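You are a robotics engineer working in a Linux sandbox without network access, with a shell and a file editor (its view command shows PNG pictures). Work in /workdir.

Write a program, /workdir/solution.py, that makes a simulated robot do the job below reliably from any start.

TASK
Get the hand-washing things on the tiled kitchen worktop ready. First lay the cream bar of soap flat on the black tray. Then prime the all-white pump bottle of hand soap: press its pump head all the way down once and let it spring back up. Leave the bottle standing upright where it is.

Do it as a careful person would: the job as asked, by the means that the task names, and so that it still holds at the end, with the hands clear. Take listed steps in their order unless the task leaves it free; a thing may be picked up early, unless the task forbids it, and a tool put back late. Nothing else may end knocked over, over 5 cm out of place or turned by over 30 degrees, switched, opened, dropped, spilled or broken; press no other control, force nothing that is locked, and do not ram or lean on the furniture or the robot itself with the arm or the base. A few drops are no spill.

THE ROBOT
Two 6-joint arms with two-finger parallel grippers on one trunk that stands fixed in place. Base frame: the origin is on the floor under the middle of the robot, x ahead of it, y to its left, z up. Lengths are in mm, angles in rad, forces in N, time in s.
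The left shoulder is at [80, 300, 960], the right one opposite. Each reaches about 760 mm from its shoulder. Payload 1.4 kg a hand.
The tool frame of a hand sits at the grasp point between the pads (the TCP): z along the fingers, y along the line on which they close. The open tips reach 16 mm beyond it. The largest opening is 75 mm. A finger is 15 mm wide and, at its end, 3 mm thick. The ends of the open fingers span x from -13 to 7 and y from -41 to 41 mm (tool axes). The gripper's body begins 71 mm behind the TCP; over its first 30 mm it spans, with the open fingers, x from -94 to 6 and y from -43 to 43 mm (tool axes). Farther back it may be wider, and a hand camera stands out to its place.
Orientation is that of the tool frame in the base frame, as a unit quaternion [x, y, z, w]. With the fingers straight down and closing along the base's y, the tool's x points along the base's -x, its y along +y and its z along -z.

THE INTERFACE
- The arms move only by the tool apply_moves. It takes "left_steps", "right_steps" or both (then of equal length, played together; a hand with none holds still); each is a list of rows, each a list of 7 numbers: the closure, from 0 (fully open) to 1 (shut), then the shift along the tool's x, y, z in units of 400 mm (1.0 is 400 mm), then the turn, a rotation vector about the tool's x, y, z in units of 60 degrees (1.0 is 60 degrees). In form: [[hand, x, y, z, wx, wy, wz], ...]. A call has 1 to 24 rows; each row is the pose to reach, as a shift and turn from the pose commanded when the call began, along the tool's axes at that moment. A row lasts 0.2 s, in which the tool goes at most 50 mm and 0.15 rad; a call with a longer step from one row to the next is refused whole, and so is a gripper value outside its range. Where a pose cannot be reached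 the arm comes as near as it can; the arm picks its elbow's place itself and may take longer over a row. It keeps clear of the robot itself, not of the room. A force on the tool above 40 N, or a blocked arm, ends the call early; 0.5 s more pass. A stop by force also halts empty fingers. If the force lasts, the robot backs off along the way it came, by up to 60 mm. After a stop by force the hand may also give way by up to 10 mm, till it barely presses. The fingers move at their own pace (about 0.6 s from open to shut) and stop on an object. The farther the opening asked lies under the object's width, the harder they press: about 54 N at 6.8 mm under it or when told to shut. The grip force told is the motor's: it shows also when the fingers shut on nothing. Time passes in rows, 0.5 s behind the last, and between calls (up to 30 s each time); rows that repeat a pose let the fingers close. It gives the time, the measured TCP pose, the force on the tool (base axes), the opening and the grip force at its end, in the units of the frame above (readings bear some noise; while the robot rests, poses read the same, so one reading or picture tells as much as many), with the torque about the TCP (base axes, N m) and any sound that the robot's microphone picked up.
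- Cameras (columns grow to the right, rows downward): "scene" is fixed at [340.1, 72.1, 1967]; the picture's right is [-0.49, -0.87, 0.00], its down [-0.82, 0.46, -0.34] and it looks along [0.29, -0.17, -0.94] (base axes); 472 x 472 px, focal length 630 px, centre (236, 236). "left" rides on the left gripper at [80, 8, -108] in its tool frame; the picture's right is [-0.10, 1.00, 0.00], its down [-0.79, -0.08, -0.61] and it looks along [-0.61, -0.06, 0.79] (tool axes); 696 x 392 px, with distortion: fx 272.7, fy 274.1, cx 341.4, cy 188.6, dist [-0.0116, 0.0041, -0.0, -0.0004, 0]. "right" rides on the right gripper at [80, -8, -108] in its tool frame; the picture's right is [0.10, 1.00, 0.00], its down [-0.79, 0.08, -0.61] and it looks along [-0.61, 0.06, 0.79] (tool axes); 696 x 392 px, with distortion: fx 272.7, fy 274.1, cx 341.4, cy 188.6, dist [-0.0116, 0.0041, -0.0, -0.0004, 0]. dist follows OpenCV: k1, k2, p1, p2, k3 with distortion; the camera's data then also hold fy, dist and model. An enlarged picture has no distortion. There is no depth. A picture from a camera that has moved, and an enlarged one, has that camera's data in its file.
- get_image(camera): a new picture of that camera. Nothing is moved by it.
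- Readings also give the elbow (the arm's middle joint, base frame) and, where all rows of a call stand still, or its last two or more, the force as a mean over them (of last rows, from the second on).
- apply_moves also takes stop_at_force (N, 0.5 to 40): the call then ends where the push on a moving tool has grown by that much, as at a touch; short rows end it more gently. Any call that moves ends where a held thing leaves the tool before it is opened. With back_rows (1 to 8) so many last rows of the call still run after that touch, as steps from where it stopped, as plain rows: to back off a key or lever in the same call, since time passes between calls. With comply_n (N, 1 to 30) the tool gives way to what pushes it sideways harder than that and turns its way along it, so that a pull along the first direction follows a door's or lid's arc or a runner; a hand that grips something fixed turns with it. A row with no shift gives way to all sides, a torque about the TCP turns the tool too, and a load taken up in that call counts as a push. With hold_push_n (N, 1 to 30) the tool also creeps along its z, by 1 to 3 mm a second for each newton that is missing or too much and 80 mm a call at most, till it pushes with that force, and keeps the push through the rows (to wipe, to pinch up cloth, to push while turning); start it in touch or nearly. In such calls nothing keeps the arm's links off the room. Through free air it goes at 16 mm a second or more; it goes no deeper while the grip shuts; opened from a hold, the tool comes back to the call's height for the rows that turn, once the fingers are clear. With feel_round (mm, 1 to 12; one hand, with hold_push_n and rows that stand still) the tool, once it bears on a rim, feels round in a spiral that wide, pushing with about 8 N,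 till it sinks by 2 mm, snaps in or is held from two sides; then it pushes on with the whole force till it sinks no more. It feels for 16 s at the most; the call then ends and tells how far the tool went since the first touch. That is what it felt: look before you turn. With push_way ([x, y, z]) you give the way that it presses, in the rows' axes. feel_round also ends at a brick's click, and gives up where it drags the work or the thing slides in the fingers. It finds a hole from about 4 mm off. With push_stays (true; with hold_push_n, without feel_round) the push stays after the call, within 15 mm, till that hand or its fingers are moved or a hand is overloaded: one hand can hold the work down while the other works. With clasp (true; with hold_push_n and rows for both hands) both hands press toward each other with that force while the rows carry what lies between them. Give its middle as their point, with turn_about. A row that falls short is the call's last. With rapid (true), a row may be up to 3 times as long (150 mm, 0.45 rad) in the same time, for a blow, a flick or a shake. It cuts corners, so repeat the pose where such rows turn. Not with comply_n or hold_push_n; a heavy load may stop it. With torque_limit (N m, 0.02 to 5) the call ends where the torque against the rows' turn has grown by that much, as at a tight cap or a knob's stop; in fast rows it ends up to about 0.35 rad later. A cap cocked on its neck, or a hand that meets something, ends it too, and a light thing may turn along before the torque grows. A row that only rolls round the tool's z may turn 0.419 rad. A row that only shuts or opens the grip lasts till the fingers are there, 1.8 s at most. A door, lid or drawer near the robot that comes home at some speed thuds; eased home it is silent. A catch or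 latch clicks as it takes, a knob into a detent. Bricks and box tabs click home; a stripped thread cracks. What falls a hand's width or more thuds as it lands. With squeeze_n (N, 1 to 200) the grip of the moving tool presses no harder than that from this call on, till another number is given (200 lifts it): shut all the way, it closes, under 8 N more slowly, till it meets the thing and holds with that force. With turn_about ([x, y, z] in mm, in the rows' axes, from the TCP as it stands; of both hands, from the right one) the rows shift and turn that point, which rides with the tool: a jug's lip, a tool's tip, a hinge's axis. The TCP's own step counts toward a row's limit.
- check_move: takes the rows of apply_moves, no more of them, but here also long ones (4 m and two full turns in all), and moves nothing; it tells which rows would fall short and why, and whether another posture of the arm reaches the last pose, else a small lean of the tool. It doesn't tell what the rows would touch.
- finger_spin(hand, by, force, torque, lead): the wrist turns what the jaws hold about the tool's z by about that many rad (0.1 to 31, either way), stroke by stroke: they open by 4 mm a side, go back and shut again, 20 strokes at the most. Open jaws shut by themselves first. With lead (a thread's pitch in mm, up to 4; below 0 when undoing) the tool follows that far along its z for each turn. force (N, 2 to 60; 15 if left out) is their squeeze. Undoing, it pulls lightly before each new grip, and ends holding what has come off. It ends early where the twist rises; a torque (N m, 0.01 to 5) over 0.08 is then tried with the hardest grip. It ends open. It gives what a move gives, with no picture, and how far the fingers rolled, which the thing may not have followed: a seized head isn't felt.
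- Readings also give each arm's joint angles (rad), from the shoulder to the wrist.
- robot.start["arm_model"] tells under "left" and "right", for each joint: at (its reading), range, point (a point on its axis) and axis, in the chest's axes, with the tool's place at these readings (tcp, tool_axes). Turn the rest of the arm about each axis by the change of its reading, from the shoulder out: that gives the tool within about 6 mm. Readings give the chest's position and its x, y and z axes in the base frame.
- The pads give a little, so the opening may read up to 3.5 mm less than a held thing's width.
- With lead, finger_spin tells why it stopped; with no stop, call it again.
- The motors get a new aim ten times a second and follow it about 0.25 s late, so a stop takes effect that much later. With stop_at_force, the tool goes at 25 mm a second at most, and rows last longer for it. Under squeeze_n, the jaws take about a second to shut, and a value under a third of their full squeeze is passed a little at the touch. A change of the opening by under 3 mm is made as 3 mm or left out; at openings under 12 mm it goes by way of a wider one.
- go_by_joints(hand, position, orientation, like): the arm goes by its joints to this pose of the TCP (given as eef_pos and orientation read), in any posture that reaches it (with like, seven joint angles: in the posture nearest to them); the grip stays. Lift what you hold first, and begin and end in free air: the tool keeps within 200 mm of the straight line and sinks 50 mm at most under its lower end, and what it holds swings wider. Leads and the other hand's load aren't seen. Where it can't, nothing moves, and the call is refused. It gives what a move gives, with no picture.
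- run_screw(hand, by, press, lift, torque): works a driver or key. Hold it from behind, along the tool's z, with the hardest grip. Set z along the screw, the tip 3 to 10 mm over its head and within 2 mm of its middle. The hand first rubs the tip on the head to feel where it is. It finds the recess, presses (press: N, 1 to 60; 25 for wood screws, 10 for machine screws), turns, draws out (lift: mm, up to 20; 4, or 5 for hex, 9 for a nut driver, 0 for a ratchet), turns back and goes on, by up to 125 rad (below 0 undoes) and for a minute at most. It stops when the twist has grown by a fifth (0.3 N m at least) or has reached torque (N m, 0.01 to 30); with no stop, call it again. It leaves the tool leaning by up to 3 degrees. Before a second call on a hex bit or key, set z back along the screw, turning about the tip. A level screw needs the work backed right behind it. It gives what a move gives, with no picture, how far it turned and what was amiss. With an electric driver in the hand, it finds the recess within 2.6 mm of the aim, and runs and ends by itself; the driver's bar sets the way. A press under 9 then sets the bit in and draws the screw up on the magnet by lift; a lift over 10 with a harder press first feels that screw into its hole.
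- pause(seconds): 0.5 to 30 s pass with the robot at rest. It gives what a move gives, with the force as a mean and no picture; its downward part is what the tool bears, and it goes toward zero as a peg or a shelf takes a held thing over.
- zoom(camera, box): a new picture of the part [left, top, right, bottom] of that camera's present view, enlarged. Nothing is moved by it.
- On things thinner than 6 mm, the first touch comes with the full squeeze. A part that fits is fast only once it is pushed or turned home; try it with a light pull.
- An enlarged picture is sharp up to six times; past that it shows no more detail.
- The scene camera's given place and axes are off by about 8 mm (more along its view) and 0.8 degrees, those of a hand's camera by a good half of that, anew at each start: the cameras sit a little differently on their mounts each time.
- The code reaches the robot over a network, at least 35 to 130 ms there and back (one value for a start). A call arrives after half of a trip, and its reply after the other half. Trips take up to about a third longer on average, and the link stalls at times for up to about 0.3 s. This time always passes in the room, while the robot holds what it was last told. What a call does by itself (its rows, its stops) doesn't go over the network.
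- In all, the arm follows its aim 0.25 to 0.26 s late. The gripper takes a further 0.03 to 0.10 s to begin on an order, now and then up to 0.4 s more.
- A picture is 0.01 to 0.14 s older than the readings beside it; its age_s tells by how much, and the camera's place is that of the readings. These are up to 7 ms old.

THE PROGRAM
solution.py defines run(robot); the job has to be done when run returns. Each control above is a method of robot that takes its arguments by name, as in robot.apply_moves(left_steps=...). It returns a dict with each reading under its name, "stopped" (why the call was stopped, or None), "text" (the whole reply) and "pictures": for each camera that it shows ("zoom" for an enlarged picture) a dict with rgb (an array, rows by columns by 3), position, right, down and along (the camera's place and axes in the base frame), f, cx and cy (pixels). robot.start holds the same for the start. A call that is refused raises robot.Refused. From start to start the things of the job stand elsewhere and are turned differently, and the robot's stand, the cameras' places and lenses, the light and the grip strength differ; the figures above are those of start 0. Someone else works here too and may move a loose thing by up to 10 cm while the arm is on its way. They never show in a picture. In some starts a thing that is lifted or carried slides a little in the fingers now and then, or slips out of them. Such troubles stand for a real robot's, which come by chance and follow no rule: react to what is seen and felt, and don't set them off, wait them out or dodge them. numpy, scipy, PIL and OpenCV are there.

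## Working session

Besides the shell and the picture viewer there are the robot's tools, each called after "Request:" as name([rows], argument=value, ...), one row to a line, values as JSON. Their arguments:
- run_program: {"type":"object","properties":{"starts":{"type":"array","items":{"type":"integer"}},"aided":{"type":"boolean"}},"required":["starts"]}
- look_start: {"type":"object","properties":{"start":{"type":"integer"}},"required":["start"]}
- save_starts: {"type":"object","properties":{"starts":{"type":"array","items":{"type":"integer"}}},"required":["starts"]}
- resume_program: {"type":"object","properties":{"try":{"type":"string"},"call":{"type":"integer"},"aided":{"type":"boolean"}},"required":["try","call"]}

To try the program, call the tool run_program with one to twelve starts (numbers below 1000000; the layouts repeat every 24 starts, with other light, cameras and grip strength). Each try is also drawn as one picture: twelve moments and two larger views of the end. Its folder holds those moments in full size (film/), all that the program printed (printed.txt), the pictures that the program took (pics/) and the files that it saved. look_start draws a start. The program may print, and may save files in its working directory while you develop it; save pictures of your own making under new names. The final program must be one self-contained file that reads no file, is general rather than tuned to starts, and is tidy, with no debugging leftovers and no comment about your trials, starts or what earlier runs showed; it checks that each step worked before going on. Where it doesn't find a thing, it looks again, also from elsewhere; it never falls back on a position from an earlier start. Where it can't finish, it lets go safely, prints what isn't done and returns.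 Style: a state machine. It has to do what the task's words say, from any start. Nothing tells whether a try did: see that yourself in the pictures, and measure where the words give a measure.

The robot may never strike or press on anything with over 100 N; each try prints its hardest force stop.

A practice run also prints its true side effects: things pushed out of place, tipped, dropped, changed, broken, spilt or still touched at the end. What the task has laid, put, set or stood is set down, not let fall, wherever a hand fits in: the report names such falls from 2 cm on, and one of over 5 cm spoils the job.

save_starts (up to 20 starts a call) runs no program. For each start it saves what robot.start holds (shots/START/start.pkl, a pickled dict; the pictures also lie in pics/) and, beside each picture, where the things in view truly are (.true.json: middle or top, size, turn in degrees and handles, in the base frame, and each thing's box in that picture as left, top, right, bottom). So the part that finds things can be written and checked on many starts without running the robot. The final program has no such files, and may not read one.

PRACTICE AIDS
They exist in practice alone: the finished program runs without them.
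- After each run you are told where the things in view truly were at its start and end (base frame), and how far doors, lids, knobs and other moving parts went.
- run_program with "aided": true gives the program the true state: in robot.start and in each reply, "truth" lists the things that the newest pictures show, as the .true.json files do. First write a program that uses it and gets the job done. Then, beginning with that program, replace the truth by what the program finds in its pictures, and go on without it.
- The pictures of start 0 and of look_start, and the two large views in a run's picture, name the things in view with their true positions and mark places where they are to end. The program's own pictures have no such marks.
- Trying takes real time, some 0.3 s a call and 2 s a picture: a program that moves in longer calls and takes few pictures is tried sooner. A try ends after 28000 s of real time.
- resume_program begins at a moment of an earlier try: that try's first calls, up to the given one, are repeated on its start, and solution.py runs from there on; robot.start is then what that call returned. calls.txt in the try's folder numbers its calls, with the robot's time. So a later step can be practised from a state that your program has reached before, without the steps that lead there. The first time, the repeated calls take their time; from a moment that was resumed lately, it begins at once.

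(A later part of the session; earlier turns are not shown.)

```bash
cd /workdir; cat parts/p3*.py parts/p4*.py
```

```text
class Tiles:
    """The worktop's tile pattern as seen from above; it tells where a hand's camera truly is."""
    STEP = 1.5
    PATCH = 15

    def __init__(self, views):
        self.points = ground(self.STEP, TOP)
        self.pattern = np.zeros(self.points.shape[:2], np.float32)
        self.seen = np.zeros(self.pattern.shape, bool)
        tiled = np.zeros(self.pattern.shape, np.uint8)
        for view in views:
            tones, seen = view.plan(self.points)
            bright = tile_tones(view)[0]
            self.pattern[seen] = self.grain(tones, seen)[seen]
            tiled[seen] = ((tones[..., 0] > bright - 0.5) & (tones[..., 2] < 0.25))[seen]
            self.seen |= seen
        tiled = cv2.morphologyEx(tiled, cv2.MORPH_CLOSE, np.ones((9, 9), np.uint8))
        self.tiled = cv2.morphologyEx(tiled, cv2.MORPH_OPEN, np.ones((15, 15), np.uint8))
        self.room_map = cv2.distanceTransform(self.tiled, cv2.DIST_L2, 5) * self.STEP

    def grain(self, tones, seen):
        return detail(tones[..., 1], seen, 1.5 / self.STEP, 10 / self.STEP)

    def room(self, points):
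        """How far these points lie inside the tiled top, away from sink, hob, tray and edge."""
        return sample(self.room_map, ((points[..., :2] - self.points[0, 0, :2]) / self.STEP)[..., ::-1])

    def in_sight(self, view, points):
        """Which points of the worktop a hand's camera sees from near and steeply enough."""
        d = points - view.p
        near = np.hypot(d[..., 0], d[..., 1]) < min(330, 5.5 * (view.p[2] - TOP))
        return near & (d @ view.R[:, 2] > 20) & view.shows(view.project(points))

    def matches(self, view, search):
        """Where patches of the picture fall on the worktop, and where they are in the pattern."""
        half, n = self.PATCH, int(search / self.STEP)
        seen = self.in_sight(view, self.points)
        grain = self.grain(view.plan(self.points)[0], seen)
        whole = cv2.blur(seen.astype(np.float32), (2 * half + 1,) * 2, borderType=cv2.BORDER_CONSTANT) > 0.9
        pattern = np.pad(self.pattern, n)
        pairs = []
        for i, j in np.argwhere(whole[::11, ::11]) * 11:
            patch = grain[i - half:i + half + 1, j - half:j + half + 1]
            if patch.shape != (2 * half + 1,) * 2 or patch.std() < 0.008:
                continue
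            area = pattern[i - half:i + half + 1 + 2 * n, j - half:j + half + 1 + 2 * n]
            likeness = cv2.matchTemplate(area, patch, cv2.TM_CCOEFF_NORMED)
            a, b = np.unravel_index(likeness.argmax(), likeness.shape)
            if likeness[a, b] > 0.55 and 0 < a < 2 * n and 0 < b < 2 * n:
                before, peak, after = np.transpose([likeness[a - 1:a + 2, b], likeness[a, b - 1:b + 2]])
                shift = np.array([a, b]) - n + 0.5 * (before - after) / np.minimum(before - 2 * peak + after, -1e-6)
                pairs.append((self.points[i, j], self.points[i, j] + np.r_[shift * self.STEP, 0]))
        return np.reshape(pairs, (-1, 2, 3)).transpose(1, 0, 2)

    @staticmethod
    def resect(view, expected, seen_at, truly_at, tolerance):
        """The view moved so that most patches fall on their places, and how many of them do."""
        rays = (seen_at - view.p) @ view.R
        rng = np.random.default_rng(0)

        def misses(p, R):
            d = rays @ R.T
            return (p + d * (TOP - p[2]) / np.minimum(d[:, 2:], -1e-3) - truly_at)[:, :2]

        agree, pose = np.zeros(len(rays), bool), None
        for _ in range(250 if len(rays) >= 6 else 0):
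            k = rng.choice(len(rays), 3, replace=False)
            _, turns, shifts = cv2.solveP3P(truly_at[k] - view.p, rays[k, :2] / rays[k, 2:], np.eye(3), None,
                                            cv2.SOLVEPNP_AP3P)
            for r, t in zip(turns, shifts):
                R = cv2.Rodrigues(r)[0].T
                p = view.p - R @ t.ravel()
                if np.linalg.norm(p - expected.p) < 70 and np.trace(R.T @ expected.R) > 1 + 2 * np.cos(13 * DEG):
                    near = np.linalg.norm(misses(p, R), axis=1) < tolerance
                    if near.sum() > agree.sum():
                        agree, pose = near, (p, R)
        if agree.sum() < 6:
            return view, 0

        def nudged(v):
            return pose[0] + v[:3], matrix(v[3:] / 150) @ pose[1]

        best = least_squares(lambda v: misses(*nudged(v))[agree].ravel(), np.zeros(6), loss='soft_l1',
                             f_scale=tolerance / 4)
        return view.moved(*nudged(best.x)), agree.sum()

    def locate(self, expected):
        """The view from where it was truly taken, or None if too few tiles are known again."""
        for pitch, rise in (0, 0), (4, 0), (-4, 0), (0, -15), (0, 15), (4, -15), (-4, 15), (8, 0), (-8, 0):
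            view = expected.moved(expected.p + rise * UP, expected.R @ turn(0, pitch * DEG))
            for search, tolerance in (50, 5), (14, 3), (6, 1.5):
                seen_at, truly_at = self.matches(view, search)
                view, count = self.resect(view, expected, seen_at, truly_at, tolerance)
                if not count:
                    break
            if count >= max(20, 0.5 * len(seen_at)):
                return view
        return None


FINGER_EDGE = np.array([[7, 45.7, -18.7], [7, 42.4, -4.7], [7, 39.5, 12.5], [5, 38.8, 16], [1, 37.2, 15.7],
                        [-9.5, 37.4, 10.3], [-29, 37.8, -12.7]])


def finger_offset(views):
    """How far the open fingers seem to lie from their place, in views given in the tool frame."""
    steps = np.r_[np.arange(0.1, 2, 0.15), np.arange(2.25, 4, 0.3), np.arange(4.2, 6, 0.12)]
    edge, ahead = (np.transpose([np.interp(steps + lead, range(len(FINGER_EDGE)), c) for c in FINGER_EDGE.T])
                   for lead in (0, 0.02))
    edge, ahead = (np.stack([points, points * [1, -1, 1]]) for points in (edge, ahead))
    along = views[0].project(ahead) - views[0].project(edge)
    normals = along[..., ::-1] * [1, -1] / np.linalg.norm(along, axis=-1, keepdims=True)
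    tones = [blur(view.tones, 0.8) for view in views]

    def merit(offsets, gap):
        uv = views[0].project(edge + offsets[..., None, None, :])
        return np.mean([contrast(sample(t, uv - gap * normals) / 3, sample(t, uv + gap * normals) / 3).mean((-1, -2))
                        for t in tones], 0)

    across = np.arange(-14, 14.1, 1.0)
    offsets = np.transpose(combinations(across, across, np.arange(-15, 16, 3.0))) @ views[0].R.T
    best = offsets[merit(offsets, 1.8).argmax()]
    found = minimize(lambda offset: -merit(offset, 1.0), best, method='Nelder-Mead',
                     options=dict(initial_simplex=best + np.eye(4, 3), xatol=0.1, fatol=1))
    return found.x, -found.fun


# ---------------------------------------------------------------- moving an arm

# The hand as balls (x, y, z, radius) in the tool frame; a finger's y counts from its pad.
FINGER_BALLS = np.array([[3, 1, 13, 3], [2, 2, 3, 4.5], [0, 3, -8, 6], [-1, 4, -20, 7], [-2, 8, -35, 8],
                         [-6, 1, 9, 3], [-3, 13, -52, 9], [-3, 17, -66, 9], [-17, 2, -4, 4], [-30, 4, -22, 6],
                         [-52, 8, -42, 8], [-75, 14, -62, 12]])
BODY_BALLS = np.r_[np.transpose(combinations([-86, -44, -2], [-35, 0, 35], [-79], [9])),
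                   np.transpose(combinations([-82, -6], [-32, 32], [-97], [13])),
                   [[80, -10, -108, 19], [80, 10, -108, 19], [55, 0, -115, 14], [28, 0, -118, 15],
                    [-44, 0, -125, 36], [-44, 0, -166, 40]]]
FOREARM_RADIUS = 39.0
LEEWAY = 12.0


def hand_balls(opening):
    fingers = [(FINGER_BALLS + [0, opening / 2, 0, 0]) * [1, side, 1, 1] for side in (1, -1)]
    return np.vstack(fingers + [BODY_BALLS])


def line(poses, steps):
    """Poses along straight legs through the given ones, without the first."""
    poses = np.asarray(poses, float)
    shares = np.linspace(0, 1, steps + 1)[1:, None]
    return np.concatenate([a + (b - a) * shares for a, b in zip(poses[:-1], poses[1:])])


def tool_frame(pose):
    """Place and axes of the tool for a pose: the fingertip's x, y, z, then heading, tilt and roll."""
    R = attitude(pose[..., 3], pose[..., 4], pose[..., 5])
    return pose[..., :3] - R @ TIP, R


def poses_at(points, heading, tilt, roll=0.0):
    return np.stack(np.broadcast_arrays(*np.moveaxis(points, -1, 0), heading, tilt, roll), -1)


def raised(pose, height):
    return pose + np.multiply.outer(height, [0, 0, 1, 0, 0, 0])


class Calibration:
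    """How an arm truly stands: offsets of its six joints and its base, which vary with posture."""
    STEADY = np.r_[np.radians([1.2, 1.0, 1.2, 3.5, 2.5, 2.5]), 16, 16, 4] ** 2
    VARYING = np.r_[np.full(3, 0.4 * DEG), np.full(3, 0.8 * DEG), 1.5, 1.5, 1] ** 2
    NOISE = np.r_[0.8, 0.8, 0.8, np.full(3, 0.4 * DEG)] ** 2
    REACH = 0.7

    def __init__(self, kinematics):
        self.kinematics = kinematics
        self.postures, self.frames, self.weights = np.zeros((0, 6)), [], np.zeros((0, 9))

    def covariance(self, q):
        likeness = np.exp(-((q[..., None, :] - self.postures) ** 2).sum(-1) / (2 * self.REACH ** 2))
        return self.STEADY + likeness[..., None] * self.VARYING

    def offsets(self, q):
        return (self.covariance(q) * self.weights).sum(-2)

    def frame(self, q):
        """The true place and axes of the tool at these joint readings."""
        offsets = self.offsets(q)
        p, R = self.kinematics.forward(q + offsets[..., :6])
        return p + offsets[..., 6:], R

    def readings(self, p, R):
        """The joint readings at which the tool is truly at this place."""
        q = self.kinematics.inverse(p, R)
        for _ in range(3):
            offsets = self.offsets(q)
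            q = self.kinematics.inverse(p - offsets[..., 6:], R) - offsets[..., :6]
        return q

    def learn(self, q, p, R):
        """Take in that the tool was seen at this place with these joint readings."""
        self.postures, self.weights = np.vstack([self.postures, q]), np.vstack([self.weights, np.zeros(9)])
        self.frames.append((p, R))
        n = len(self.frames)
        seen_p, seen_R = map(np.array, zip(*self.frames))
        for _ in range(3):
            offsets = self.offsets(self.postures)
            p, R = self.frame(self.postures)
            H = np.dstack([self.kinematics.jacobian(self.postures + offsets[:, :6]), np.tile(np.eye(6, 3), (n, 1, 1))])
            misses = np.c_[seen_p - p, rotvec(seen_R @ transposed(R))] + apply(H, offsets)
            gram = np.einsum('iak,ijk,jbk->iajb', H, self.covariance(self.postures), H).reshape(6 * n, 6 * n)
            shares = np.linalg.solve(gram + np.diag(np.tile(self.NOISE, n)), misses.ravel())
            self.weights = apply(transposed(H), shares.reshape(n, 6))


class Arm:
    """One arm with its gripper and camera. Its poses are true ones, in the overhead camera's frame."""

    def __init__(self, robot, hand):
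        self.robot, self.hand = robot, hand
        self.kinematics = Kinematics(robot.start, hand)
        self.calibration = Calibration(self.kinematics)
        self.closure = 0.0
        self.note(robot.start)
        self.aim = self.q
        p, R = self.kinematics.forward(self.q)
        view = View(robot.start['pictures'][hand])
        self.first_view = view.moved(R.T @ (view.p - p), R.T @ view.R)
        self.camera_place = self.first_view.p
        outward = np.sign(self.kinematics.base[1]) * 10 * DEG
        self.home = np.r_[self.kinematics.base[:2] + 320 * level(outward)[:2], 985, outward, 35 * DEG, 0]

    def note(self, reply):
        self.q = self.kinematics.angles(reply[self.hand + '_joint angles'])
        self.opening = reply[self.hand + '_opening']

    def pose(self):
        p, R = self.calibration.frame(self.q)
        return np.r_[p + R @ TIP, np.arctan2(R[1, 2], R[0, 2]), np.arccos(-R[2, 2]), np.arctan2(R[2, 1], -R[2, 0])]

    def base_offset(self):
        return self.calibration.offsets(self.q)[6:]

    def joints(self, pose):
        """The true joint angles for these poses."""
        p, R = tool_frame(pose)
        return self.kinematics.inverse(p - self.base_offset(), R)

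    def readings(self, pose):
        return self.kinematics.bent(self.calibration.readings(*tool_frame(pose)))

    def holds_soap(self):
        return self.closure == 1 and 2 * SOAP_HALF[1] - 8 < self.opening < 2 * SOAP_HALF[1] + 12

    def balls(self):
        """The arm and what it holds as generous balls (x, y, z, radius)."""
        p, R, joints, _ = self.kinematics.chain(self.q + self.calibration.offsets(self.q)[:6])
        links, hand = line(joints[1:5], 6), hand_balls(self.opening)
        if self.holds_soap():
            hand = np.r_[hand, [[*TIP, 40]]]
        return np.c_[np.r_[links, p + hand[:, :3] @ R.T] + self.base_offset(),
                     np.r_[np.full(len(links), 50), hand[:, 3] + 10]]

    def send(self, aims, **options):
        """Play one row for each set of joint aims. Gives why the robot stopped, or None."""
        for first in range(0, len(aims), 24):
            p0, R0 = self.kinematics.forward(self.aim)
            part = self.kinematics.bent(aims[first:first + 24])
            p, R = self.kinematics.forward(part)
            rows = np.c_[np.full(len(p), self.closure), (p - p0) @ R0 / 400, rotvec(R0.T @ R) / (60 * DEG)]
            reply = self.robot.apply_moves(**{self.hand + '_steps': rows.tolist()}, **options)
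            self.note(reply)
            self.aim = self.q if reply['stopped'] else part[-1]
            if reply['stopped']:
                return reply['stopped']
        return None

    def follow(self, aims, stride):
        """Go through these joint aims: at most stride mm a row, slowly near full reach, gently at both ends."""
        aims = self.kinematics.bent(np.vstack([self.aim, aims]))
        p, R = self.kinematics.forward(aims)
        lengths = np.max([np.linalg.norm(np.diff(p, axis=0), axis=1),
                          330 * np.linalg.norm(rotvec(transposed(R[:-1]) @ R[1:]), axis=1),
                          160 * np.abs(np.diff(aims, axis=0)).max(1),
                          10 * stride * np.abs(np.diff(1 / (aims[:, 2] - Kinematics.STRAIGHT)))], 0)
        way = np.r_[0, np.cumsum(lengths + 1e-6)]
        strides = np.r_[0.5, np.ones(int(way[-1] / stride)), 0.5]
        marks = np.r_[np.cumsum(strides) / strides.sum(), 1] * way[-1]
        stopped = self.send(np.transpose([np.interp(marks, way, joint) for joint in aims.T]))
        if stopped:
            raise Trouble(f'the {self.hand} arm {stopped}')

    def sag(self, q):
        """How far the aims have to lead to bear the hand and what it holds."""
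        return self.kinematics.give(q, SAG + SOAP_WEIGHT * self.holds_soap())

    def move(self, *poses, stride=30):
        """Move along straight legs through these poses; the aims lead by the joints' friction and sag."""
        goals = self.readings(line([self.pose(), *poses], max(32 // len(poses), 2)))
        lead, aims = self.aim - self.q - self.sag(self.q), []
        for goal, step in zip(goals, np.diff([self.q, *goals], axis=0)):
            lead = np.clip(lead + 3 * step, -PLAY, PLAY)
            aims.append(goal + lead)
        self.follow(aims + self.sag(goals), stride)

    def settle(self, pose, tolerance=2.0):
        """Shift the aim until the fingertip has come to rest at this pose."""
        goal = self.readings(pose)
        for _ in range(5):
            if np.linalg.norm(self.kinematics.jacobian(goal, TIP)[:3] @ (goal - self.q)) < tolerance:
                break
            self.follow([self.aim + goal - self.q], 10)

    def bear_down(self, pose, force, stride):
        """Aim so far below this pose that the fingers press with this force on what holds them there."""
        resting = self.readings(pose)
        self.follow([resting + self.kinematics.give(resting, -force)], stride)

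    def rise(self, pose):
        """Lift the hand to this pose, wherever a stop may have left its aim, and take the aim up from there."""
        self.move(pose, stride=8)
        for _ in range(6):
            if self.pose()[2] > pose[2] - 5:
                resting = self.q + self.sag(self.q)
                self.aim = np.clip(self.aim, resting - PLAY, resting + PLAY)
                return
            self.follow([self.aim + self.readings(pose) - self.q], 8)
        raise Trouble(f'the {self.hand} hand does not rise')

    def go_home(self):
        """Go the last stretch to the home pose by the joints, which also fixes the aim anew."""
        p, R = tool_frame(self.home)
        self.note(self.robot.go_by_joints(hand=self.hand, position=p.tolist(),
                                          orientation=Rotation.from_matrix(R).as_quat().tolist()))
        self.aim = self.kinematics.inverse(p, R)

    def grip(self, closure):
        self.closure = closure
        self.send(np.tile(self.aim, (5, 1)))

    def let_go(self):
        """Open the fingers a little if they grip anything."""
        if self.closure == 1 and self.opening > 2:
            self.grip(max(1 - (self.opening + LEEWAY) / OPENING, 0))

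    def picture(self, box=None):
        """What the hand's camera sees, or a part of it enlarged, placed where the arm is thought to be."""
        if box is None:
            view = View(self.robot.get_image(camera=self.hand)['pictures'][self.hand])
        else:
            view = View(self.robot.zoom(camera=self.hand, box=box)['pictures']['zoom'])
        p, R = self.calibration.frame(self.q)
        return view.moved(p + R @ self.camera_place, R @ self.first_view.R)

    def find_fingers(self):
        """Correct the camera's place on the hand by where it sees the open fingers."""
        view = self.picture().moved(self.first_view.p, self.first_view.R)
        offset, merit = finger_offset([self.first_view, view])
        if merit > 0.3:
            self.camera_place = self.first_view.p - offset

    def past_fingers(self, box=None):
        """The picture without what the fingers hide."""
        p, R = self.calibration.frame(self.q)
        fingers = hand_balls(self.opening)[:2 * len(FINGER_BALLS)]
        return self.picture(box).behind(np.c_[p + fingers[:, :3] @ R.T, fingers[:, 3] + 3])

    def look(self, tiles):
        """Learn from the tiles in the hand's picture where the hand truly is; gives whether they told it."""
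        view = tiles.locate(self.past_fingers())
        if view is not None:
            R = view.R @ self.first_view.R.T
            self.calibration.learn(self.q, view.p - R @ self.camera_place, R)
        return view is not None
```

```bash
cd /workdir; cat parts/p6*.py
```

```text
# ---------------------------------------------------------------- looking from above

class Overhead:
    """The fixed camera over the worktop."""

    def __init__(self, robot):
        self.robot = robot
        self.correction = np.zeros(3)
        self.given = View(robot.start['pictures']['scene'])

    def corrected(self, picture):
        view = View(picture)
        return view.moved(view.p + self.correction, view.R)

    def whole(self):
        return self.corrected(self.robot.get_image(camera='scene')['pictures']['scene'])

    def around(self, point, reach):
        """An enlarged view of all within this reach of the point."""
        half = reach * self.given.scale(point)
        middle = np.clip(self.given.project(point - self.correction), half, self.given.size - half)
        box = np.r_[middle - half, middle + half].tolist()
        return self.corrected(self.robot.zoom(camera='scene', box=box)['pictures']['zoom'])

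    def sweep(self, shift=0.0):
        """Enlarged views that together cover the worktop before the robot."""
        return [self.around(np.array([x + shift, y + shift, TOP]), 160) for x in (620, 820) for y in (-270, -30, 210)]

    def closer(self, view, point, reach, balls=NO_BALLS):
        """The best view of a point that this view shows: an enlarged one, if it is from this camera."""
        return self.around(point, reach).behind(balls) if np.allclose(view.R, self.given.R) else view

    def find_distance(self, others):
        """Correct the camera's place along its view by the size at which it sees the tray."""
        place = self.find_tray([self.whole(), *others])
        _, height, _ = fit_tray(self.around(np.r_[place[:2], TOP], 200), place, rise=15)
        self.correction += self.given.R[:, 2] * (height - TOP) / -self.given.R[2, 2]

    def find_tray(self, views):
        for view in views:
            place, _, merit = max((fit_tray(view, guess) for _, guess in tray_places(view)), key=lambda fit: fit[2])
            if merit > 0.4:
                return place
        raise NotInSight('the tray is not in sight')

    def find_bottle(self, views, tray, balls):
        for view in views:
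            for _, guess in bottle_places(view, tray)[:3]:
                place, merit = fit_bottle(self.closer(view, np.r_[guess[:2], TOP + 90], 90, balls), guess)
                if merit > 0.5:
                    return place
        raise NotInSight('no upright bottle is in sight')

    def find_things(self, others=(), balls=NO_BALLS):
        """The tray's and the bottle's places, from above, where these balls hide a part, or in other views."""
        views = [self.whole().behind(balls), *others]
        tray = self.find_tray(views)
        return tray, self.find_bottle(views, tray, balls)

    def confirms(self, layout, balls):
        """Whether the tray and the bottle are still in their places, as far as they can be seen."""
        view = self.around(np.r_[layout.tray[:2], TOP + 40], 190).behind(balls)
        tray, _, merit = fit_tray(view, layout.tray)
        note('watch', tray - layout.tray, merit, share_in_sight(view, TRAY_SHAPE, layout.tray, TOP))
        if merit < 0.4 or shift(tray, layout.tray) > 4:
            return False
        share = share_in_sight(view, BOTTLE_SHAPE, layout.bottle, TRAY_FLOOR)
        bottle, merit = fit_bottle(view, layout.bottle)
        note('     ', bottle - layout.bottle, merit, share)
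        return share < 0.25 or merit > 0.4 and shift(bottle, layout.bottle, 0) < 4

    def find_soap(self, layout, tiles, views, guesses=()):
        """The soap's place and the height of what it lies on, or None."""
        def base(place):
            return TRAY_FLOOR if layout.off_tray(place) < 0 else TOP

        def possible(place, view):
            lies = layout.off_tray(place) < 10 or tiles.room(place[None])[0] > 0
            return lies and layout.off_bottle(place) > 20 and view.scale(np.r_[place[:2], TOP]) > 0.8

        bottle = np.array([[*layout.bottle[:2], TRAY_FLOOR + z, 34] for z in range(20, 161, 20)])
        found = [(score, place, view) for view in views for score, place in soap_places(view) if possible(place, view)]
        found = sorted(found, key=lambda f: -f[0])[:6] + [(0, guess, views[0].behind(bottle)) for guess in guesses]
        fits = [(*fit_soap(view, place, base(place)), view) for _, place, view in found]
        fits = [(place, merit, view) for place, merit, view in fits if merit > 0.2 and possible(place, view)]
        for place, _, view in sorted(fits, key=lambda fit: -fit[1])[:2]:
            view = self.closer(view, np.r_[place[:2], TOP + 12], 80, bottle)
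            place, merit = fit_soap(view, place, base(place), shift=3)
            share = share_in_sight(view, SOAP_SHAPE, place, base(place))
            note('found', place, merit, share)
            if merit > 0.42 + 0.2 * (1 - share) and share > 0.4 and possible(place, view):
                return place, base(place)
        return None


class Pump:
    """The middle of the pump head's top, as the pictures from a hand tell it ever better."""

    def __init__(self, bottle):
        self.head, self.doubt = np.r_[bottle[:2], HEAD], np.diag([5.0, 5.0, 12.0]) ** 2
        self.yaw, self.contact = bottle[2], None

    def direction(self, view):
        seen, merit = fit_pump(view, self.head, self.yaw)
        note('pump', seen - self.head, merit)
        if merit < 0.33:
            raise Trouble('the pump head is not where it was')
        return (seen - view.p) / np.linalg.norm(seen - view.p)

    def sight(self, view):
        """Draw the estimate toward the line of sight; a wide miss puts the earlier sightings in doubt."""
        ray = self.direction(view)
        across = np.eye(3) - np.outer(ray, ray)
        miss = across @ (view.p - self.head)
        doubt = self.doubt + (2 + max(np.linalg.norm(miss) - 4, 0) ** 2) * np.eye(3)
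        self.doubt = np.linalg.inv(np.linalg.inv(doubt) + across)
        self.head = self.head + self.doubt @ miss

    def under_fingers(self, arm):
        """Where the head lies under the fingers that rest on it, in the tool frame."""
        p, R = arm.calibration.frame(arm.q)
        ray = self.direction(arm.picture()) @ R
        self.contact = arm.camera_place + ray * (UNDERSIDE - arm.camera_place[0]) / min(ray[0], -0.1)
        self.head = p + R @ self.contact + UP
        return self.contact


# ---------------------------------------------------------------- the job

MOST_STEPS = 120
MOST_TROUBLES = 12


def note(*a):
    pass


def shift(place, former, radius=100):
    """How far a thing has moved, counting its turn at this radius."""
    return np.linalg.norm(place[:2] - former[:2]) + radius * abs(half_turns(place[2] - former[2]))


class Job:
    """The state machine: each state is a method that gives the next state."""

    def __init__(self, robot):
        self.robot = robot
        self.arms = [Arm(robot, 'left'), Arm(robot, 'right')]
        self.overhead = Overhead(robot)
        self.tiles = self.layout = self.handiness = None
        self.arm = self.hold = self.pump = self.goal = self.trouble = None
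        self.side_views = []
        self.soap_laid = self.pressed = self.primed = False

    def run(self):
        state, steps, troubles = self.prepare, 0, 0
        while state is not None:
            steps += 1
            if steps > MOST_STEPS or troubles > MOST_TROUBLES:
                state = self.give_up
            try:
                state = state()
            except (Trouble, self.robot.Refused) as trouble:
                print(f'{state.__name__}: {trouble}')
                self.trouble, troubles = trouble, troubles + (4 if isinstance(trouble, OutOfReach) else 1)
                state = None if state == self.give_up else self.recover
        if not self.soap_laid:
            print('Not done: the soap is not known to lie flat on the tray.')
        if not self.primed:
            print('Not done: the pump is not known to be primed.')

    # States

    def prepare(self):
        """Take both hands out of the overhead camera's view, and size up their own cameras."""
        rows = [[0, 0, 0, -rise / 400, 0, 0, 0] for rise in (20, 40, 60, 80)]
        self.robot.apply_moves(left_steps=rows, right_steps=rows)
        for arm in self.arms:
            arm.go_home()
            arm.find_fingers()
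        return self.survey

    def survey(self):
        """Find the tray, the bottle and the soap, and see what is left to do."""
        overhead, former, others, self.side_views = self.overhead, self.layout, self.side_views, []
        if former is None:
            overhead.find_distance(others)
        layout, found = Layout(*overhead.find_things(others)), None
        if former and shift(layout.tray, former.tray) < 4:
            view = overhead.around(np.r_[former.soap[:2], TOP], 130)
            found = overhead.find_soap(layout, self.tiles, [view], [former.soap])
        if found is None:
            views = overhead.sweep()
            self.tiles = Tiles(views)
            found = (overhead.find_soap(layout, self.tiles, views)
                     or overhead.find_soap(layout, self.tiles, overhead.sweep(50))
                     or overhead.find_soap(layout, self.tiles, others))
        if found is None:
            self.soap_laid = False
            raise NotInSight('the soap is not in sight')
        layout.soap, layout.soap_base = found
        self.layout = layout
        self.soap_laid = layout.off_tray(soap_outline(layout.soap)).max() < -TRAY_WALL + 2
        if not all(arm.calibration.frames for arm in self.arms):
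            return self.calibrate
        if not self.soap_laid:
            return self.choose
        return None if self.pressed else self.aim

    def search(self):
        """Look over the worktop with the hands' cameras, from before its edge."""
        self.tiles = Tiles(self.overhead.sweep())
        for arm in self.arms:
            self.arm = arm
            for pose in plan_lookouts(arm):
                arm.move(pose)
                view = self.tiles.locate(arm.past_fingers())
                if view is not None:
                    self.side_views += [arm.past_fingers(box).moved(view.p, view.R) for box in LOOKOUT_BOXES]
            self.retire()
        return self.survey

    def calibrate(self):
        """Before the arms come near anything, find where their hands truly are."""
        for arm in self.arms:
            if arm.calibration.frames:
                continue
            self.arm, poses = arm, plan_survey(arm, self.layout, self.tiles)
            while len(poses) and len(arm.calibration.frames) < 2:
                self.travel(find_route(arm, self.layout, poses[0]))
                located = arm.look(self.tiles)
                poses = poses[np.abs(poses[:, 3] - poses[0, 3]) > (22 if located else 8) * DEG]
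            self.retire()
        if not any(arm.calibration.frames for arm in self.arms):
            raise Trouble("the hands' cameras do not know the tiles again")
        self.arms = [arm for arm in self.arms if arm.calibration.frames]
        return self.survey

    def choose(self):
        """Take the soap to the tray if an arm can; else hand it on, or first drag it within reach."""
        layout = self.layout
        self.handiness = Handiness(self.arms, layout, self.tiles)
        grasps = [(cost, pose, arm, hold) for arm in self.arms for hold in HOLDS
                  for pose, cost in [plan_grasp(arm, layout, hold)] if pose is not None]
        plans = [(cost + self.plan_delivery(arm, hold)[2], pose, arm, hold) for cost, pose, arm, hold in grasps]
        cost, *plan = min(plans, key=lambda plan: plan[0], default=[np.inf])
        if np.isfinite(cost):
            self.goal, self.arm, self.hold = plan
            return self.pick
        plans = [(*plan_drag(arm, layout, self.handiness), arm) for arm in self.arms]
        first, last, cost, arm = min(plans, key=lambda plan: plan[2])
        if not np.isfinite(cost):
            raise OutOfReach('the soap is out of reach')
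        self.goal, self.arm = (first, last), arm
        return self.drag

    def drag(self):
        """Hook a finger over the soap's far edge, and draw the soap along the tiles."""
        arm, (first, last) = self.arm, self.goal
        arm.grip(1)
        self.approach(raised(first, 25))
        self.sight_soap()
        arm.move(raised(first, 10), stride=8)
        arm.settle(raised(first, 10))
        for pose in first, *line([first, last], int(np.linalg.norm(last - first) / 25) + 1):
            arm.bear_down(pose, DRAG_FORCE, stride=6)
            note('drag', arm.pose() - pose)
            if arm.pose()[2] < pose[2] - 10:
                raise Trouble('the finger has slipped off the soap')
        arm.move(raised(arm.pose(), 25), stride=8)
        self.retire()
        return self.survey

    def pick(self):
        """Take the soap across its width."""
        arm = self.arm
        arm.grip(0)
        self.approach(drawn_back(self.goal, 50))
        self.sight_soap()
        arm.move(drawn_back(self.goal, 12), self.goal, stride=10)
        arm.settle(self.goal)
        arm.grip(1)
        self.check_hold()
        return self.carry

    def carry(self):
        """Lift the soap just clear of the tray's rim, and bring it over the place for it."""
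        arm = self.arm
        lifted = self.lift()
        self.watch()
        self.goal, place, cost = self.plan_delivery(arm, self.hold)
        if not np.isfinite(cost):
            raise Trouble('there is no place for the soap within reach')
        above = np.r_[self.goal[:2], lifted[2], self.goal[3:]]
        self.travel(find_route(arm, self.layout, above, self.hold), stride=15)
        self.layout.soap = place
        arm.look(self.tiles)
        return self.put

    def put(self):
        """Lower the soap until it rests, and let go."""
        arm, near = self.arm, raised(self.goal, 16)
        self.check_hold()
        arm.move(near, stride=8)
        arm.settle(near)
        self.watch()
        self.check_hold()
        arm.move(raised(self.goal, -13), stride=5)
        note('put', arm.pose() - self.goal)
        arm.let_go()
        arm.move(drawn_back(arm.pose(), 50), stride=10)
        self.retire()
        return self.survey

    def aim(self):
        """Bring the fingers over the pump head, guided by the hand's camera."""
        self.pump = Pump(self.layout.bottle)
        pose, _, arm = min(((*plan_press(arm, self.layout, self.pump.head), arm) for arm in self.arms),
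                           key=lambda plan: plan[1])
        if pose is None:
            raise OutOfReach('the pump is out of reach')
        self.arm, self.goal = arm, pose - np.r_[self.pump.head, 0, 0, 0]
        arm.grip(1 - PRESS_OPENING / OPENING)
        self.approach(self.over_pump(110, 22))
        for back, height in (65, 22), (0, 18):
            arm.move(self.over_pump(back, height), stride=12)
            arm.settle(self.over_pump(back, height), 3)
            self.pump.sight(arm.picture())
        return self.touch

    def touch(self):
        """Rest the fingers lightly on the pump head, and see that they cover it."""
        arm = self.arm
        for _ in range(3):
            arm.move(self.over_pump(0, 6), stride=5)
            arm.bear_down(self.over_pump(0, 0), TOUCH_FORCE, stride=8)
            note('touch', arm.pose() - self.over_pump(0, 0), (arm.q[2] - Kinematics.STRAIGHT) / DEG)
            if arm.pose()[2] < self.over_pump(0, -14)[2]:
                raise Trouble('the fingers have missed the pump head')
            wanted = TIP - self.goal[:3] @ tool_frame(self.goal)[1]
            contact = self.pump.under_fingers(arm)
            note('contact', np.round(contact, 1).tolist(), np.round(wanted, 1).tolist())
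            if abs(contact[1]) < 3 and wanted[2] - 14 < contact[2] < min(wanted[2] + 8, TIP[2]):
                return self.press
            arm.move(self.over_pump(0, 10), stride=8)
            arm.settle(self.over_pump(0, 10))
        raise Trouble('the fingers do not come to lie on the pump head')

    def press(self):
        """Press the pump home and let it rise again, in one smooth stroke that is never repeated."""
        arm, touch, contact = self.arm, self.arm.pose(), self.pump.contact
        forces = np.interp(range(1, 25), [0, 9, 13, 24], [0, 1, 1, 0])
        forces = TOUCH_FORCE + forces * (press_force(arm, arm.q, contact) - TOUCH_FORCE)
        sunk = arm.readings(raised(touch, -np.minimum(forces - TOUCH_FORCE, PUMP_STROKE - 1)))
        stopped = arm.send(sunk + arm.kinematics.give(sunk, -forces, contact))
        self.pressed = True
        note('pressed', arm.pose() - touch, forces.max(), stopped)
        if stopped:
            arm.note(self.robot.pause(seconds=1))
        drift = self.pump.under_fingers(arm) - contact
        note('drift', np.round(drift, 1).tolist())
        if abs(arm.pose()[2] - touch[2]) > PUMP_STROKE / 2 or abs(drift[1]) > PUMP_RADIUS:
            raise Trouble('the pump head has not brought the fingers back up')
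        self.primed = True
        arm.rise(raised(touch, 22))
        arm.move(raised(drawn_back(touch, 110), 40), stride=15)
        self.retire()
        return self.survey

    def recover(self):
        """Step back and go on carrying if the soap is still held; else take the hand away and look anew."""
        arm = self.arm
        if arm is not None and arm.holds_soap():
            lifted = self.lift()
            back = np.clip(lifted[0] - FRONT - 30, 0, 60)
            arm.move(withdrawn(arm, lifted, arm.kinematics.distance(lifted) - back), stride=12)
            return self.carry
        self.clear_away()
        return self.search if isinstance(self.trouble, NotInSight) and arm is None else self.survey

    def give_up(self):
        """Set down what is held, and take the hand away."""
        arm = self.arm
        if arm is not None and arm.holds_soap():
            pose = arm.pose()
            arm.move(raised(pose, TOP + self.hold.height - 5 - pose[2]), stride=5)
        self.clear_away()

    # Steps that several states share

    def plan_delivery(self, arm, hold):
        """Where this arm puts the soap: on the tray, or else on the tiles for the other arm."""
        if arm in self.handiness.placers:
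            pose, place, cost = plan_put_on_tray(arm, self.layout, hold)
            if pose is not None:
                return pose, place, cost
        pose, place, cost = plan_put_on_tiles(arm, self.layout, hold, self.handiness)
        return pose, place, cost + 100

    def watch(self):
        """Look past the arm whether someone has moved the tray or the bottle."""
        layout, balls = self.layout, self.arm.balls()
        if self.overhead.confirms(layout, balls):
            return
        tray, bottle = self.overhead.find_things(balls=balls)
        if max(shift(tray, layout.tray), shift(bottle, layout.bottle, 0)) > 4:
            layout.tray, layout.bottle = tray, bottle
            raise Trouble('the tray or the bottle has been moved')

    def travel(self, route, stride=30):
        """Go along the route, and watch before each stretch that leads toward the bottle."""
        arm = self.arm
        poses = line([arm.pose(), *route], 16)
        way = np.cumsum(np.linalg.norm(np.diff([arm.pose(), *poses], axis=0)[:, :3], axis=1))
        gaps = self.layout.clearance(arm, poses, hand_balls(arm.opening), LOW_THINGS)
        risky = (gaps < 100) & (np.diff(gaps, prepend=gaps[0]) < 0)
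        first, watched = 0, -np.inf
        for k in np.flatnonzero(risky):
            if way[k] > watched + 80:
                if k > first:
                    arm.move(*poses[first:k], stride=stride)
                self.watch()
                first, watched = k, way[k]
        arm.move(*poses[first:], stride=stride)

    def approach(self, pose):
        self.travel(find_route(self.arm, self.layout, pose))
        self.arm.settle(pose, 3)
        self.watch()

    def lift(self):
        """Raise the held soap just above the tray's rim; gives that pose."""
        arm = self.arm
        lifted = raised(arm.pose(), TRAY_RIM + self.hold.height + 15 - arm.pose()[2])
        arm.rise(lifted)
        arm.settle(lifted, 4)
        self.check_hold()
        return lifted

    def retire(self):
        arm = self.arm
        arm.move(*([arm.home] if arm.pose()[0] < FRONT - 50 else find_route(arm, self.layout, arm.home)))
        arm.go_home()
        self.arm = None

    def clear_away(self):
        """Free the hand from whatever it grips or lies on, and retire it."""
        arm = self.arm
        if arm is not None:
            arm.note(self.robot.pause(seconds=1))
            arm.let_go()
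            arm.rise(raised(arm.pose(), 25))
            self.retire()

    def sight_soap(self):
        """Fix the hand's place by the tiles, and look past the arm whether the soap is still there."""
        layout = self.layout
        self.arm.look(self.tiles)
        view = self.overhead.around(np.r_[layout.soap[:2], TOP + 12], 80).behind(self.arm.balls())
        share = share_in_sight(view, SOAP_SHAPE, layout.soap, layout.soap_base)
        place, merit = fit_soap(view, layout.soap, layout.soap_base, shift=3)
        note('soap', place - layout.soap, merit, share)
        if share > 0.35 and (merit < 0.1 or merit > 0.4 and shift(place, layout.soap, 30) > 9):
            raise Trouble('the soap has been moved')

    def over_pump(self, back, height):
        """The pose for pressing, drawn back along the fingers and raised."""
        return raised(drawn_back(self.goal + np.r_[self.pump.head, 0, 0, 0], back), height)

    def check_hold(self):
        if not self.arm.holds_soap():
            raise Trouble(f'the {self.arm.hand} hand does not hold the soap')


def run(robot):
    Job(robot).run()
```

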